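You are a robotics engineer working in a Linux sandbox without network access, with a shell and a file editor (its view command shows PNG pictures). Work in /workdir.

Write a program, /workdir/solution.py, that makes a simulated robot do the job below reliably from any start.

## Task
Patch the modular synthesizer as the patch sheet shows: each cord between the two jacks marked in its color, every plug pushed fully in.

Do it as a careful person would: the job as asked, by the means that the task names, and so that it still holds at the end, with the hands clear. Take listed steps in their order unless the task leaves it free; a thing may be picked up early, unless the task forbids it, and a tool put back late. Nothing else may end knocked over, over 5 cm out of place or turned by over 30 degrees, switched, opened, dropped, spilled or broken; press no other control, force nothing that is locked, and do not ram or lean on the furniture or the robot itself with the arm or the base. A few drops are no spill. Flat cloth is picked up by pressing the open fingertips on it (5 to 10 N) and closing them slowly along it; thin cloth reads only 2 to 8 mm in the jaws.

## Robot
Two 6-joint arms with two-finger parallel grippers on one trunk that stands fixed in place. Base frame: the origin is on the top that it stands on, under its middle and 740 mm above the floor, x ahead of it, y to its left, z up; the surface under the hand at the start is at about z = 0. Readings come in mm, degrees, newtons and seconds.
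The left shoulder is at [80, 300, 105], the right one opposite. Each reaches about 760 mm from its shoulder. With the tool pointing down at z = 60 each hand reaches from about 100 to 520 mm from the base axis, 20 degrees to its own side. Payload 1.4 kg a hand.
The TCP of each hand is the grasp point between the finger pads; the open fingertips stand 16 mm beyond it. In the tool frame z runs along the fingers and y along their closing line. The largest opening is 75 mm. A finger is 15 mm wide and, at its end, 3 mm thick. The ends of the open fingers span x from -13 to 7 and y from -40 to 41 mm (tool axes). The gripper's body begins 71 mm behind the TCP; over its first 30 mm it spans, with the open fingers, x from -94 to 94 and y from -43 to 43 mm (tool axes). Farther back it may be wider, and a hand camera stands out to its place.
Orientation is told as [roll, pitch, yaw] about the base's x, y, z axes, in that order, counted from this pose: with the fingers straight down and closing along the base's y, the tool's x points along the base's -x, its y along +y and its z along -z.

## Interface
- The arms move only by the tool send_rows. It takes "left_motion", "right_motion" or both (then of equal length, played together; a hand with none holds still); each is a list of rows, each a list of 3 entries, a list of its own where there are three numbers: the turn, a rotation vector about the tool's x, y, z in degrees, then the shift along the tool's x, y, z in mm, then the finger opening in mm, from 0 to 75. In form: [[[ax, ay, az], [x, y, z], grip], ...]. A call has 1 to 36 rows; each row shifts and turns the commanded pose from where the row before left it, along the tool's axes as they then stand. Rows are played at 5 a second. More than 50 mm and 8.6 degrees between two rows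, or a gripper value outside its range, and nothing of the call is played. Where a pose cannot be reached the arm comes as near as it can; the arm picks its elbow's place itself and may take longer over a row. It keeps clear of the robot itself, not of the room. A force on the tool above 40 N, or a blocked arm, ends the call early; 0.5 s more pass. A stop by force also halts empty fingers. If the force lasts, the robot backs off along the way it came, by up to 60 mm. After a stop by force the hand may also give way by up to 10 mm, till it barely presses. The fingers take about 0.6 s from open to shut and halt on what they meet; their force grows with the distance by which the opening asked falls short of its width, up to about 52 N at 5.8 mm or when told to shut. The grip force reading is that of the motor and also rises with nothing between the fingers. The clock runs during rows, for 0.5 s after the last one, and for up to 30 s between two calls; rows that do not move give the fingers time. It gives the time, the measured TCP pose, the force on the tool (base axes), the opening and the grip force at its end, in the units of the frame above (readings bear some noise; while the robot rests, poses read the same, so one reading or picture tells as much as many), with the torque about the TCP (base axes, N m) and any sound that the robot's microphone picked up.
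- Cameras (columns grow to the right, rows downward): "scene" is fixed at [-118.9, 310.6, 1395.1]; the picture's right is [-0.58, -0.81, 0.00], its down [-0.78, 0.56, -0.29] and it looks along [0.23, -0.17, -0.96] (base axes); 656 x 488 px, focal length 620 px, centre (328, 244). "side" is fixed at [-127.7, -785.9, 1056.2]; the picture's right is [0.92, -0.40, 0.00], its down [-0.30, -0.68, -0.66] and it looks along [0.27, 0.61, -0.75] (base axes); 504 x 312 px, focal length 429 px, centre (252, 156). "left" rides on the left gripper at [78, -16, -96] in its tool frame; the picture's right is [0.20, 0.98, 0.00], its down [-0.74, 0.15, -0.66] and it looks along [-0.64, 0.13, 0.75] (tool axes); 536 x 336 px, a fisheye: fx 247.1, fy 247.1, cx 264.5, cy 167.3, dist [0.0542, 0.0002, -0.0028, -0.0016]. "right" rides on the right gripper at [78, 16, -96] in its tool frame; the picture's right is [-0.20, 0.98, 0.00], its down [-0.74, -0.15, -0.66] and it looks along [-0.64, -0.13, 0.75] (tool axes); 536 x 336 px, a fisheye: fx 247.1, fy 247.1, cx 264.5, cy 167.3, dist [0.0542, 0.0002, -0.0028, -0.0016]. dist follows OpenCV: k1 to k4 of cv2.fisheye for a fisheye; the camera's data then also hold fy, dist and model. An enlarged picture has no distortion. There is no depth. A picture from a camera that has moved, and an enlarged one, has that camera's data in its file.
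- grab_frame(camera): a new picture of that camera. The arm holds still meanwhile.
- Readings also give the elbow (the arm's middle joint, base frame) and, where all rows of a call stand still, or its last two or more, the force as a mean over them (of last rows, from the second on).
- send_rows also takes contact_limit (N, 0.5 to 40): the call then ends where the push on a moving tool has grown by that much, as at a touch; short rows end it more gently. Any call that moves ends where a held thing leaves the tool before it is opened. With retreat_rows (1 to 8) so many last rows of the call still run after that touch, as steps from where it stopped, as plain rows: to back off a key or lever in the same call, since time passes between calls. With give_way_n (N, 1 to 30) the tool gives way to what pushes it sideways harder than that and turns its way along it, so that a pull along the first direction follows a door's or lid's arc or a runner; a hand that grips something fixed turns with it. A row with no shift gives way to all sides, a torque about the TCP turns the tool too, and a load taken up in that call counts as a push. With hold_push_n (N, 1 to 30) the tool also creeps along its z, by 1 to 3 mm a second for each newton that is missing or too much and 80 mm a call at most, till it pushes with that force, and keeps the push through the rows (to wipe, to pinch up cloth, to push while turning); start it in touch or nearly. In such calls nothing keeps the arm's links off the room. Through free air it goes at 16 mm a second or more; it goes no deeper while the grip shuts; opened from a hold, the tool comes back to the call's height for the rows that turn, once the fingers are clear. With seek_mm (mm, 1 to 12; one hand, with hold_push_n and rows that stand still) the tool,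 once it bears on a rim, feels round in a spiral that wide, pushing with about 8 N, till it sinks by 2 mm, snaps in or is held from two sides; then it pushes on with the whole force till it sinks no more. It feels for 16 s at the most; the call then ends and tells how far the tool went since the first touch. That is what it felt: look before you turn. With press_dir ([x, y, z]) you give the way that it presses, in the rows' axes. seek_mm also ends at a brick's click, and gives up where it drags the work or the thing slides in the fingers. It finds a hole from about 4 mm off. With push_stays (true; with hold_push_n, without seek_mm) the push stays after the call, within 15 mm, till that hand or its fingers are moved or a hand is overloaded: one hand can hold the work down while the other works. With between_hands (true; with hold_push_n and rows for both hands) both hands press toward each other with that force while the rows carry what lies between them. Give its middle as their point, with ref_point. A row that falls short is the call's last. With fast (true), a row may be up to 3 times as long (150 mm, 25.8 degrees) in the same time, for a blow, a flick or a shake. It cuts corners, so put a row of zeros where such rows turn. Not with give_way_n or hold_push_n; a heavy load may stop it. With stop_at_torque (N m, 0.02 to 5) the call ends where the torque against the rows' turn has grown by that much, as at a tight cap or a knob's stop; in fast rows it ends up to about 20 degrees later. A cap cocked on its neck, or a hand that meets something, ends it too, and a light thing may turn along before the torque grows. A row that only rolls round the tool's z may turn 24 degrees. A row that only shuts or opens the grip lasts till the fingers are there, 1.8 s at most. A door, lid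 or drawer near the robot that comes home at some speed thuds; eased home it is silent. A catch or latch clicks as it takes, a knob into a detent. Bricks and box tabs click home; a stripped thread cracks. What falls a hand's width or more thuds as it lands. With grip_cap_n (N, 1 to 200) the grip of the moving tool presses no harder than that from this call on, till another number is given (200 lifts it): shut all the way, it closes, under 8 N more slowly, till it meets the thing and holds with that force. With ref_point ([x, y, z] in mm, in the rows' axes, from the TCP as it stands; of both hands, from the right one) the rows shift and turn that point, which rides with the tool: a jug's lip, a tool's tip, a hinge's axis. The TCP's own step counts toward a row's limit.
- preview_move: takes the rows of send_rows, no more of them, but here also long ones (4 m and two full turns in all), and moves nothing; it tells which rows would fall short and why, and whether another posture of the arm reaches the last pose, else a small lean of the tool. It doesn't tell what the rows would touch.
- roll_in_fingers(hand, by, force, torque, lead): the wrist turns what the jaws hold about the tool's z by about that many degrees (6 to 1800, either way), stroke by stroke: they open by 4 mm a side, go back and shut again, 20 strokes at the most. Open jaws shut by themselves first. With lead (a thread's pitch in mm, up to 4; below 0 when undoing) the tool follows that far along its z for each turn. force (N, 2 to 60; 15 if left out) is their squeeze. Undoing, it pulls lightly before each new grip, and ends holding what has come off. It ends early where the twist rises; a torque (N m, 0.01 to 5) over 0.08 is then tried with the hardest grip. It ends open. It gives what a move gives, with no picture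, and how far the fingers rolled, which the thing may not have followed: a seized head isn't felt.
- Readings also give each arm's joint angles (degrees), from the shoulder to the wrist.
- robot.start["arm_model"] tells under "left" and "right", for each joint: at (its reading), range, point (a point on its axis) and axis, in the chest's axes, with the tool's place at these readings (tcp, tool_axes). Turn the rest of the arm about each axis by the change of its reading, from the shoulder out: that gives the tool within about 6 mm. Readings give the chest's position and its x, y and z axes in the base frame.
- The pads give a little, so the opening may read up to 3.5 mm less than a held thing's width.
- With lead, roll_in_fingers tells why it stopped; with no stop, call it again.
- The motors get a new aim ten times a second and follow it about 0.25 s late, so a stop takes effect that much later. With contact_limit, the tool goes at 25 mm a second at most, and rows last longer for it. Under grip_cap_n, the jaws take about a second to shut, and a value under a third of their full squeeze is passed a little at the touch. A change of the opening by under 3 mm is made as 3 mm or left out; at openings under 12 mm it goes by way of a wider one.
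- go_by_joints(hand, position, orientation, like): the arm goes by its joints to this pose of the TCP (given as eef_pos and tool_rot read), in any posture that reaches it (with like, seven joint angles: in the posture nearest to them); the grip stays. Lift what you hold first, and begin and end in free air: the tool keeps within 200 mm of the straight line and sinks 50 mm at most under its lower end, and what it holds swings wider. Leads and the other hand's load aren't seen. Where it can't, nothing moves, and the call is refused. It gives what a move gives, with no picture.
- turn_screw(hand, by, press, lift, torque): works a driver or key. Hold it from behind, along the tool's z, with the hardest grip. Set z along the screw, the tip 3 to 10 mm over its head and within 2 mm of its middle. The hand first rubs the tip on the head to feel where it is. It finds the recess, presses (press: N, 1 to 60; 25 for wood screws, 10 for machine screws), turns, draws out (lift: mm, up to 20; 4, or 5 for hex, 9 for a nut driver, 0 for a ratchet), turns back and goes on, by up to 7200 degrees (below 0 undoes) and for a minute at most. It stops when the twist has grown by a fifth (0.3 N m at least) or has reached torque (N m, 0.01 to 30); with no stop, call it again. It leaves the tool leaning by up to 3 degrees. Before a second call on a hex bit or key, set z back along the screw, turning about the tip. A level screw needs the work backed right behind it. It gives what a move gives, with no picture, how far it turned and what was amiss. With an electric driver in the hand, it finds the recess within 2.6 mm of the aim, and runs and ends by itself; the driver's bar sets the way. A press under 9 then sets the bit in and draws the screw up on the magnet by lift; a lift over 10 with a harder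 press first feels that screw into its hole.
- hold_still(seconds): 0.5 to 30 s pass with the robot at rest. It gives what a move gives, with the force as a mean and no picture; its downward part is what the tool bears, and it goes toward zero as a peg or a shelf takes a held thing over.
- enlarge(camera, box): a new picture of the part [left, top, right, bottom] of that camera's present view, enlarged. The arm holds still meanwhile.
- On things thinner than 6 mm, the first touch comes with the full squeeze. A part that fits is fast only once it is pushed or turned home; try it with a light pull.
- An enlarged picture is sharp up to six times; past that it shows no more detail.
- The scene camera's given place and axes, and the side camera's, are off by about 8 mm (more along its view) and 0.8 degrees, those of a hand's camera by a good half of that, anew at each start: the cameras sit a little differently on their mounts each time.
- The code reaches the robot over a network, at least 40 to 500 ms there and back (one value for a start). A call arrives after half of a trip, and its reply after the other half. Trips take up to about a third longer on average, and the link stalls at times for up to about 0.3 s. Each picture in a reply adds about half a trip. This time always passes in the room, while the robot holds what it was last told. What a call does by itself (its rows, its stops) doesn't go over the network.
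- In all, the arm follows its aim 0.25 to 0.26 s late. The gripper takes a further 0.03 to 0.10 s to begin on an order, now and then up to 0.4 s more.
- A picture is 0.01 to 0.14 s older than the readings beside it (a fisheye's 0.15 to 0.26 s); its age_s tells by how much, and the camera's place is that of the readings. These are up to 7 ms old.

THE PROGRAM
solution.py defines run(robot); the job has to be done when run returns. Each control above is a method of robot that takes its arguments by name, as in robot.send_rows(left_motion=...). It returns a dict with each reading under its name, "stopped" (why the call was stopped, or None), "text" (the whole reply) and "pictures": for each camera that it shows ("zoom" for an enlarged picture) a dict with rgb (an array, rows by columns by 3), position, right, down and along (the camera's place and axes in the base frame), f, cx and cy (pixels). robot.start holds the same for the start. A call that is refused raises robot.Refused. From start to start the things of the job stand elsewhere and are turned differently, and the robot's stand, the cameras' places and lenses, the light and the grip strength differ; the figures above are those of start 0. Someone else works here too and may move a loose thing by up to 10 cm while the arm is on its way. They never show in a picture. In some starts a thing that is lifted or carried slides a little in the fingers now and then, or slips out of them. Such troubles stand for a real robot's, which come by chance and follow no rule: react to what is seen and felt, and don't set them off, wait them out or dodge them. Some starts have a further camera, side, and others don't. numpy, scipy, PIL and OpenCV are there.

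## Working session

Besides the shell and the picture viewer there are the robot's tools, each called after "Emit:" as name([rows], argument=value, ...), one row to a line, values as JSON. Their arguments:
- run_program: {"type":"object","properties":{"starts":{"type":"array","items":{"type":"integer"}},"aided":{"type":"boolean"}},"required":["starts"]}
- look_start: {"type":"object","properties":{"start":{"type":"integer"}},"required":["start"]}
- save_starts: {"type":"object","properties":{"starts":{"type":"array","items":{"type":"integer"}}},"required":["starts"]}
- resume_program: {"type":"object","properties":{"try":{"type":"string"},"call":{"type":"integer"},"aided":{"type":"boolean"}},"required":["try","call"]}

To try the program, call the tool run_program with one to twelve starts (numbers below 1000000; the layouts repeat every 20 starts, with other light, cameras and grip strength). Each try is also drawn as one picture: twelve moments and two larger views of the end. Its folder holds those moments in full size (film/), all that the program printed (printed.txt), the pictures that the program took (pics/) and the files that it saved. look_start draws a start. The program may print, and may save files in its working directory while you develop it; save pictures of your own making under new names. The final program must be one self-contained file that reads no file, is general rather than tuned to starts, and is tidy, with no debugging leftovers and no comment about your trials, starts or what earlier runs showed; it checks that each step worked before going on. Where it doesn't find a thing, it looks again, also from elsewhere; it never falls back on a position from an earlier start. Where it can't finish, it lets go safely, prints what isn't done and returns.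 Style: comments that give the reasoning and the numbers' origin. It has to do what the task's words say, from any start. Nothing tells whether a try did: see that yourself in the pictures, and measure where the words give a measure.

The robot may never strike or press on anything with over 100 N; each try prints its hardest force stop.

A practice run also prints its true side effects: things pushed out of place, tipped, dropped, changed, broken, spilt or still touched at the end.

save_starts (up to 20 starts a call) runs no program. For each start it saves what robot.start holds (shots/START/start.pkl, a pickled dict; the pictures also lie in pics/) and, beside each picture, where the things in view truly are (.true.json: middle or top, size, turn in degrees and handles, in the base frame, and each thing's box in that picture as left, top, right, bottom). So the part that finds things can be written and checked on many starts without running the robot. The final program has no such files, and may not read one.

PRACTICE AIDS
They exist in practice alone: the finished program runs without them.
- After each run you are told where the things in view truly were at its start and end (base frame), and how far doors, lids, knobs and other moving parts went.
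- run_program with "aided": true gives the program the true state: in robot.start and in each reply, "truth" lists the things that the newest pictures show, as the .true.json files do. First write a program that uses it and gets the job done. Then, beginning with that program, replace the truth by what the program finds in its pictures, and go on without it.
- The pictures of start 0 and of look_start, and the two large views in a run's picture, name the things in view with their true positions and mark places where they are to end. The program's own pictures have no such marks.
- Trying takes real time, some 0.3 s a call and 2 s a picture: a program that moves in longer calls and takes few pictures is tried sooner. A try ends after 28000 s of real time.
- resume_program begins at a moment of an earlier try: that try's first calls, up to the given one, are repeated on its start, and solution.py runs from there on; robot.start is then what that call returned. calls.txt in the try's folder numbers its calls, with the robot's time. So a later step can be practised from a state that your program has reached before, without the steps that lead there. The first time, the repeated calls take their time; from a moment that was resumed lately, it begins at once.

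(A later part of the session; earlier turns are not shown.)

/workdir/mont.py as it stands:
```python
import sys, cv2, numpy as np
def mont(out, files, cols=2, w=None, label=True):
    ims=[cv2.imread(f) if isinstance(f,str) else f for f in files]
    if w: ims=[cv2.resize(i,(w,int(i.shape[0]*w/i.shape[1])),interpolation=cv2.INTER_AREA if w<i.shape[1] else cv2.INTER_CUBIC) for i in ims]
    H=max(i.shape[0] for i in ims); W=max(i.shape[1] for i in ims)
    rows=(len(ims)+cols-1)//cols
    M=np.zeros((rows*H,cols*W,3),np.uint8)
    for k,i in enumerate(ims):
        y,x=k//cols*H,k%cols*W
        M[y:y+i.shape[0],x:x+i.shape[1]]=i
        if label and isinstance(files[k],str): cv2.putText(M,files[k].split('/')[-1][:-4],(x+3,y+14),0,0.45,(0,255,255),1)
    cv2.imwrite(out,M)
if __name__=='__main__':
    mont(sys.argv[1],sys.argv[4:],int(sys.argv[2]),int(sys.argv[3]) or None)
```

Emit:
run_program(starts=[0], aided=true)

```text
start 0: the program ran to its end; ended at 124 s after 103 calls; force stops 0; side effects: none; picture: runs/011_start0/film.png
truly, at the start (base frame, mm): red patch cord middle [389.0, -239.0, 12.0]; red patch plug middle [259.0, -228.0, 16.0], turned -86.0 degrees; red patch plug middle [262.0, -268.0, 16.0], turned -86.0 degrees; yellow patch cord middle [348.0, 330.0, 12.0]; yellow patch plug middle [218.0, 341.0, 16.0], turned -86.0 degrees; yellow patch plug middle [221.0, 301.0, 16.0], turned -86.0 degrees; blue patch cord middle [336.0, 490.0, 12.0]; blue patch plug middle [207.0, 500.0, 16.0], turned -86.0 degrees; blue patch plug middle [210.0, 461.0, 16.0], turned -86.0 degrees; green patch cord middle [342.0, 410.0, 12.0]; green patch plug middle [213.0, 421.0, 16.0], turned -86.0 degrees; green patch plug middle [215.0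, 381.0, 16.0], turned -86.0 degrees; orange patch cord middle [394.0, -318.0, 12.0]; orange patch plug middle [265.0, -308.0, 16.0], turned -86.0 degrees; orange patch plug middle [268.0, -347.0, 16.0], turned -86.0 degrees; purple patch cord middle [383.0, -159.0, 12.0]
truly, at the end (base frame, mm): red patch cord middle [389.0, -239.0, 12.0]; red patch plug middle [259.0, -228.0, 16.0], turned -86.0 degrees; red patch plug middle [262.0, -268.0, 16.0], turned -86.0 degrees; yellow patch cord middle [349.0, 328.0, 12.0]; yellow patch plug middle [222.0, 335.0, 16.0], turned -90.0 degrees; yellow patch plug middle [221.0, 301.0, 16.0], turned -86.0 degrees; blue patch cord middle [336.0, 490.0, 12.0]; blue patch plug middle [207.0, 500.0, 16.0], turned -86.0 degrees; blue patch plug middle [210.0, 461.0, 16.0], turned -86.0 degrees; green patch cord middle [324.0, 190.0, 98.0]; green patch plug middle [244.0, 55.0, 67.0], turned -71.0 degrees; green patch plug middle [315.0, 358.0, 17.0], turned 50.0 degrees; orange patch cord middle [394.0, -318.0, 12.0]; orange patch plug middle [265.0, -308.0, 16.0], turned -86.0 degrees; orange patch plug middle [268.0, -347.0, 16.0], turned -86.0 degrees; purple patch cord middle [383.0, -159.0, 12.0]
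.0, 55.0, 78.0] 0 rel 64
      at [  0.2  -0.3 -18.2] [-0.2 -0.3 -0.3]
-32 t 100.0 p [242.4  66.5  97. ] lag [ -0.9   0.6 -17.7] [0.4 1.1 1.1] f [-2.1 -0.6 12. ] w 12.6 52.1 q [ 57.9   0.3 110.3  58.8 113.2  60.6]  
      plug in tool [-0.1  0.5 24. ] [244.0, 55.0, 78.0] 1 rel 62
      at [  0.1  -0.1 -19.4] [-0.6 -0.5 -0.2]
F5 t 101.7 p [242.   66.8  97.3] lag [ -7.1   5.3 -11.7] [1.8 2.5 0. ] f [-0.5 -0.3  7.9] w 12.6 52.0 q [ 57.9   0.3 110.3  58.9 113.2  60.4]  
      plug in tool [-0.1  0.2 24.3] [244.0, 55.0, 78.0] 1 rel 62
      at [ -0.    0.2 -19.1] [-0.5 -0.5 -0.3]
F10 t 103.3 p [241.8  67.1  96.9] lag [-14.9  11.3 -21.6] [ 3.7  4.8 -0.2] f [-0.8  0.8  9.5] w 12.6 52.2 q [ 57.9   0.4 110.2  59.1 113.1  60.4]  
      plug in tool [-0.5 -0.1 24.2] [244.0, 55.0, 78.0] 1 rel 63
      at [ -0.2   0.4 -19.3] [-0.4 -0.4 -0.3]
F15 t 104.9 p [241.8  67.6  96.1] lag [-22.7  17.  -31. ] [ 5.4  7.4 -0.2] f [-0.5  0.4 14.9] w 12.6 51.9 q [ 57.9   0.6 110.2  59.2 113.2  60.4]  
      plug in tool [-0.5 -0.6 24.6] [244.0, 55.0, 77.0] 1 rel 63
      at [ -0.4   0.8 -20. ] [-0.2 -0.2 -0.3]
F20 t 106.5 p [241.7  67.8  86.3] lag [-30.3  23.2 -31. ] [6.1 9.2 0. ] f [ 0.2 -0.2 16.4] w 12.6 52.1 q [ 57.9   2.1 110.8  58.5 113.3  60.4]  ['heard: snap']
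      plug in tool [-0.8 -1.3 24.5] [244.0, 55.0, 67.0] 0 rel 64
      at [ -0.4   1.  -30.1] [ 1.   0.5 -0.3]
F25 t 108.1 p [241.1  68.7  81.8] lag [-36.2  25.7 -43.7] [ 7.2 11.3  0.4] f [-1.5  1.1 25. ] w 12.6 52.0 q [ 57.9   2.9 111.   58.5 113.3  60.4]  
      plug in tool [-3.4 -2.4 20.3] [244.0, 55.0, 67.0] 0 rel 65
      at [ -0.9   1.9 -34.8] [ 1.8  1.  -0.3]
F30 t 109.7 p [241.1  68.7  81.5] lag [-43.   29.8 -55.1] [ 8.6 13.6  0.7] f [-1.9  2.  31.9] w 12.6 51.9 q [ 58.    3.  111.   58.5 113.4  60.5]  
      plug in tool [-3.5 -2.5 19.9] [244.0, 55.0, 67.0] 0 rel 65
      at [ -0.9   2.  -35.2] [ 1.9  1.  -0.3]
F33 t 111.3 p [241.   68.8  81.3] lag [-47.4  32.8 -59.7] [ 9.3 14.9  0.9] f [-2.1  2.1 36.2] w 12.6 51.4 q [ 58.    3.  110.9  58.6 113.4  60.5]  
      plug in tool [-3.6 -2.7 19.7] [244.0, 55.0, 67.0] 0 rel 65
      at [ -0.8   2.2 -35.4] [ 2.   1.  -0.2]
open t 115.0 p [242.7  66.6  84.2] lag [-1.7  2.2 -2.9] [1.  0.5 0.1] f [-0.9  0.8  0.2] w 26.6 0.0 q [ 57.9   2.5 110.9  58.  113.3  60.4]  
      plug in tool [-1.   0.  22.1] [244.0, 55.0, 67.0] 0 rel 64
away t 116.8 p [234.   66.2 156.3] lag [-2.3  0.1  7.4] [-0.8 -1.4 -0. ] f [ 0.6  0.3 -1.2] w 26.6 0.0 q [ 59.3   0.1  96.9  73.7 113.4  62.4]
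```

```bash
cd /workdir; cut -c1-220 runs/011_start0/printed.txt | head -70; ls runs/011_start0/pics | tr '\n' ' '
```

```text
cal (array([-10. ,  -8. ,   1. ,  -2. ,  -3.9,  -1.7]), np.int64(17))
unreachable [341.6 224.4 156. ] [ 7.9 14.9 81.  87.6 90.3 39.5] 0.000937209048895032
cal (array([-2.8,  0.1, -0.7,  0.3, -0.2,  0.2]), np.int64(26))
cal (array([-1.2,  0.7, -0.4, -0.4,  0.2,  0.2]), np.int64(29))
cal (array([ 0.8,  0.7, -0.7,  0. , -0.1, -0.1]), np.int64(12))
   settle 3 [1.3 1.  0.1] [ 0.3 -0.1 -0.2]
closed t 52.1 p [226.5 417.8  32.4] lag [-2.6 -2.  -7.6] [-0.7  0.3  1. ] f [ 1.6 -0.5  6.5] w 13.6 6.2 q [-25.9  15.1 115.5  67.3  96.4 -19.6]  
      plug in tool [ 9.9 -0.7 14.6] [212.0, 421.0, 16.0] 90 rel 15
      plug in tool [  9.8 -40.8  14.4] [215.0, 381.0, 16.0] 90 rel 15
   settle 3 [-0.4  0.1 -0.4] [-0.1  0.   0. ]
before t 62.5 p [411.2 232.1  76.9] lag [ 2.2 -1.6  2.5] [ 0.6 -0.1 -0.7] f [-2.2  0.9 -1.4] w 13.6 6.0 q [ 11.    9.3 105.6  43.4  90.4   1.3]  
      plug in tool [ 8.9  0.9 13.2] [407.0, 231.0, 66.0] 50 rel 15
40 t 64.1 p [402.1 234.1  79.2] lag [-3.1 -0.5  2.4] [ 0.4 -0.7 -0.6] f [ 2.6 -0.1  0.2] w 13.6 5.9 q [ 11.    6.6 108.4  42.6  90.5   1.2]  
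      plug in tool [ 8.9  1.1 12.7] [398.0, 233.0, 69.0] 49 rel 15
      err [ 2.4 -0.4  2.3]
55 t 65.5 p [398.7 235.9  89.7] lag [-15.   -0.   -1.4] [ 0.2  2.1 -0. ] f [3.5 0.4 0.7] w 13.6 6.5 q [ 11.    4.3 108.7  43.4  91.    1.4]  
      plug in tool [ 8.4  0.5 14. ] [396.0, 234.0, 79.0] 44 rel 19
      err [ 8.  -0.3  4.9]
70 t 67.0 p [390.6 236.9  96.3] lag [-18.1  -0.8  -2.7] [ 0.   3.  -1.2] f [4.2 0.1 0.5] w 13.6 6.3 q [ 11.    1.7 110.2  43.7  90.8   1.3]  
      plug in tool [ 7.5  0.5 16.5] [390.0, 235.0, 84.0] 32 rel 30
      err [10.5 -1.   6. ]
85 t 68.4 p [375.9 239.5  98.3] lag [-15.1  -0.8  -2.4] [-0.1  2.2 -1.1] f [ 3.8 -0.1  1. ] w 13.6 5.9 q [ 11.1  -0.9 112.2  45.2  90.7   1.2]  
      plug in tool [ 3.6  1.  21.7] [381.0, 237.0, 83.0] 13 rel 50
      err [ 7.7 -0.7  5.2]
95 t 69.8 p [367.8 243.3  98. ] lag [-14.    2.2  -2.3] [-0.2  1.9 -0.4] f [ 3.1 -0.7  1.1] w 13.3 5.4 q [ 10.6  -2.5 113.7  45.5  90.7   1.1]  
      plug in tool [ 1.  -0.  22.6] [375.0, 238.0, 83.0] 3 rel 60
      err [7.4 0.2 4.9]
100 t 71.2 p [363.6 242.6  98.2] lag [-14.9  -2.4  -3.2] [-0.6  2.1 -0.3] f [3.8 0.6 0.6] w 13.3 5.5 q [ 11.   -3.5 114.6  45.5  90.8   1.3]  
      plug in tool [-0.5  0.9 23.6] [373.0, 239.0, 83.0] 1 rel 62
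      err [ 7.4 -0.2  5.6]
up t 75.7 p [379.9 236.9 163.7] lag [ 1.7 -2.6  2.2] [-0.3 -0.  -0.1] f [-2.   0.9 -2.1] w 12.6 51.8 q [11.1  1.8 94.2 62.4 90.3  1.5]  
      plug in tool [-0.1  1.4 23.7] [388.0, 234.0, 147.0] 1 rel 64
   settle 3 [-0.9  0.2 -1. ] [ 0.2  0.3 -0.2]
(array([-0.3, -0.3, -1.5,  0.2,  0. , -0. ]), np.int64(34), 35, np.float64(0.0803508093748307))
   settle 3 [-0.4 -1.4  2. ] [-0.2  0.2  0.1]
hover t 89.6 p [240.9  64.3 122.4] lag [-1.6 -4.6  1.5] [-0.6 -0.1 -0. ] f [-0.8  2.7 -1.8] w 12.6 51.7 q [ 58.1   0.9 103.8  65.7 112.9  61. ]  
      plug in tool [ 0.6  0.5 25.1] [243.0, 54.0, 102.0] 0 rel 64
J [243.6  54.9  61.5]
0 t 91.2 p [243.1  67.  117.6] lag [1.8 2.6 2.1] [-0.5 -1.3 -0. ] f [ 0.5 -2.1  1. ] w 12.6 51.7 q [ 57.7   0.7 105.2  64.5 113.2  60.8]  
      plug in tool [ 0.4  1.1 25.4] [244.0, 56.0, 97.0] 0 rel 64
      at [ 0.3 -0.   1.2] [-0.1  0.1  0.1]
-4 t 92.6 p [242.2  65.8 114.4] lag [-1.6  0.4  1.4] [-0.4 -1.3 -0.7] f [ 1.  -2.4  1.4] w 12.6 52.1 q [ 57.9   0.7 105.9  63.6 113.1  60.7]  
      plug in tool [ 0.6  0.6 25.2] [244.0, 55.0, 94.0] 0 rel 64
      at [ 0.4 -0.4 -1.9] [-0.2  0.   0.1]
-8 t 94.2 p [241.6  65.5 108.9] lag [-0.9  0.6 -4.9] [ 0.8 -0.3 -0.6] f [0.9 0.  1. ] w 12.6 51.6 q [ 58.2   0.8 107.1  62.3 113.4  60.8]  
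      plug in tool [ 0.   0.7 25. ] [244.0, 55.0, 89.0] 0 rel 64
      at [-0.  -0.6 -7.4] [-0.1 -0.2 -0.1]
-14 t 95.8 p [242.8  66.4 105.8] lag [-1.4  0.9 -8.5] [0.1 0.8 0. ] f [-0.7 -0.8  4.9] w 12.6 52.2 q [ 57.8   0.8 107.7  61.6 113.3  60.6]  
      plug in tool [ 0.3  0.6 24.9] [244.0, 55.0, 86.0] 0 rel 64
      at [  0.3  -0.5 -10.3] [-0.1 -0.1 -0.1]
-20 t 97.2 p [242.6  66.2  99.6] lag [-1.1  0.5 -8.3] [-0.2  0.8  0.8] f [-0.4 -0.7  4.4] w 12.6 52.0 q [ 57.9   0.9 109.1  60.2 113.3  60.9]  
      plug in tool [ 0.3  0.6 24.8] [244.0, 55.0, 80.0] 0 rel 64
      at [  0.3  -0.4 -16.4] [-0.2 -0.2  0. ]
-26 t 98.6 p [242.6  66.5  98.1] lag [ -1.2   1.1 -12.8] [0.3 0.9 0.3] f [-1.5 -1.3  9.2] w 12.6 52.3 q [ 57.9   0.7 109.6  59.6 113.2  60.4]  
      plug in tool [ 0.4  0.5 25. ] [244.0, 55.0, 78.0] 0 rel 64
      at [  0.2  -0.3 -18.2] [-0.2 -0.3 -0.3]
-32 t 100.0 p [242.4  66.5  97. ] lag [ -0.9   0.6 -17.7] [0.4 1.1 1.1] f [-2.1 -0.6 12. ] w 12.6 52.1 q [ 57.9   0.3 110.3  58.8 113.2  60.6]  
      plug in tool [-0.1  0.5 24. ] [244.0, 55.0, 78.0] 1 rel 62
      at [  0.1  -0.1 -19.4] [-0.6 -0.5 -0.2]
F5 t 101.7 p [242.   66.8  97.3] lag [ -7.1   5.3 -11.7] [1.8 2.5 0. ] f [-0.5 -0.3  7.9] w 12.6 52.0 q [ 57.9   0.3 110.3  58.9 113.2  60.4]  
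      plug in tool [-0.1  0.2 24.3] [244.0, 55.0, 78.0] 1 rel 62
      at [ -0.    0.2 -19.1] [-0.5 -0.5 -0.3]
F10 t 103.3 p [241.8  67.1  96.9] lag [-14.9  11.3 -21.6] [ 3.7  4.8 -0.2] f [-0.8  0.8  9.5] w 12.6 52.2 q [ 57.9   0.4 110.2  59.1 113.1  60.4]  
      plug in tool [-0.5 -0.1 24.2] [244.0, 55.0, 78.0] 1 rel 63
      at [ -0.2   0.4 -19.3] [-0.4 -0.4 -0.3]
F15 t 104.9 p [241.8  67.6  96.1] lag [-22.7  17.  -31. ] [ 5.4  7.4 -0.2] f [-0.5  0.4 14.9] w 12.6 51.9 q [ 57.9   0.6 110.2  59.2 113.2  60.4]  
      plug in tool [-0.5 -0.6 24.6] [244.0, 55.0, 77.0] 1 rel 63
      at [ -0.4   0.8 -20. ] [-0.2 -0.2 -0.3]
F20 t 106.5 p [241.7  67.8  86.3] lag [-30.3  23.2 -31. ] [6.1 9.2 0. ] f [ 0.2 -0.2 16.4] w 12.6 52.1 q [ 57.9   2.1 110.8  58.5 113.3  60.4]  ['heard: snap']
      plug in tool [-0.8 -1.3 24.5] [244.0, 55.0, 67.0] 0 rel 64
000_left.json 000_left.png 000_right.json 000_right.png 000_scene.json 000_scene.png 000_side.json 000_side.png 009_scene.json 009_scene.png 010_zoom.json 010_zoom.png 011_zoom.json 011_zoom.png 015_left.json 015_left.png 018_left.json 018_left.png 020_left.json 020_left.png 023_left.json 023_left.png 024_scene.json 024_scene.png 035_left.json 035_left.png 036_zoom.json 036_zoom.png 045_left.json 045_left.png 046_zoom.json 046_zoom.png 048_left.json 048_left.png 051_left.json 051_left.png 053_left.json 053_left.png 055_left.json 055_left.png 057_left.json 057_left.png 060_left.json 060_left.png 064_left.json 064_left.png 065_zoom.json 065_zoom.png 072_left.json 072_left.png 079_left.json 079_left.png 080_zoom.json 080_zoom.png 082_left.json 082_left.png 084_left.json 084_left.png 086_left.json 086_left.png 087_zoom.json 087_zoom.png 090_left.json 090_left.png 092_left.json 092_left.png 094_left.json 094_left.png 096_left.json 096_left.png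 099_left.json 099_left.png 101_left.json 101_left.png 103_left.json 103_left.png 105_left.json 105_left.png 108_left.json 108_left.png 110_left.json 110_left.png 112_left.json 112_left.png 113_zoom.json 113_zoom.png 117_left.json 117_left.png 119_left.json 119_left.png 122_zoom.json 122_zoom.png 
```

```bash
cd /workdir; P=runs/011_start0/pics; python3 mont.py v/a.png 3 520 $P/036_zoom.png $P/065_zoom.png $P/080_zoom.png $P/113_zoom.png $P/119_left.png $P/122_zoom.png
```

```text
(no output)
```

View /workdir/v/a.png

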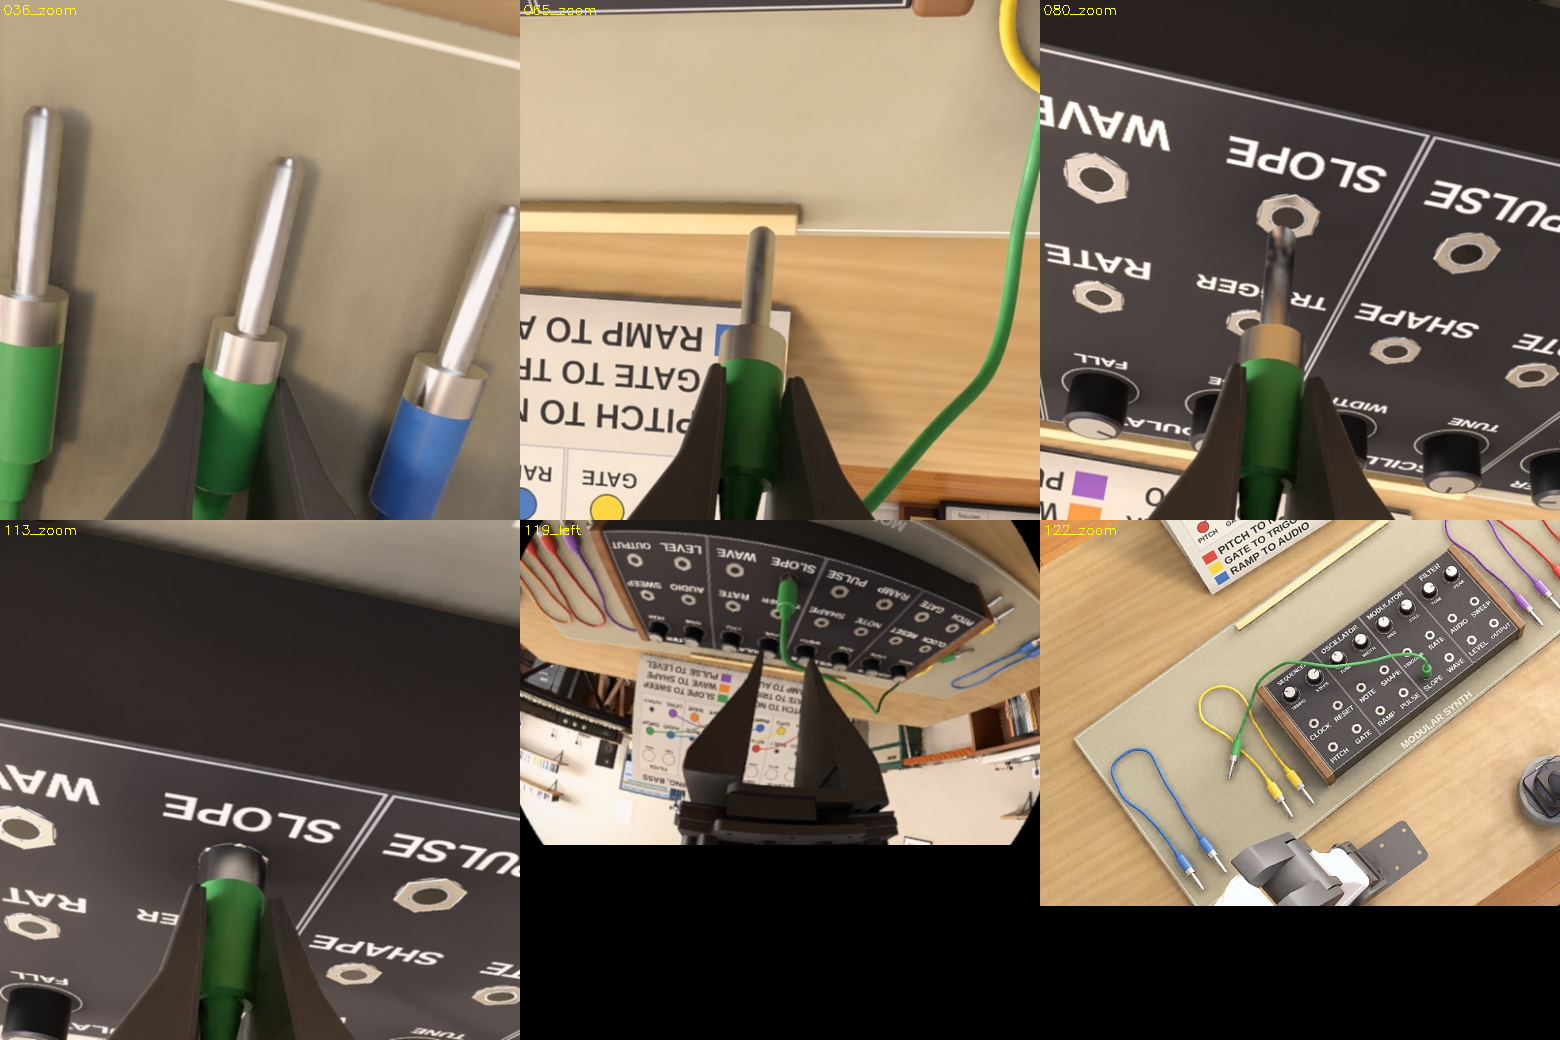

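```bash
cd /workdir; ls runs/011_start0/film; python3 - <<'E'
import cv2,glob
fs=sorted(glob.glob('runs/011_start0/film/*'))
print(cv2.imread(fs[0]).shape)
E
python3 mont.py v/a.png 3 520 $(ls runs/011_start0/film/* | sed -n '6,11p')
```

```text
00_0s.png
01_16s.png
02_22s.png
03_35s.png
04_42s.png
05_54s.png
06_66s.png
07_79s.png
08_90s.png
09_102s.png
10_115s.png
11_124s.png
(400, 640, 3)
```

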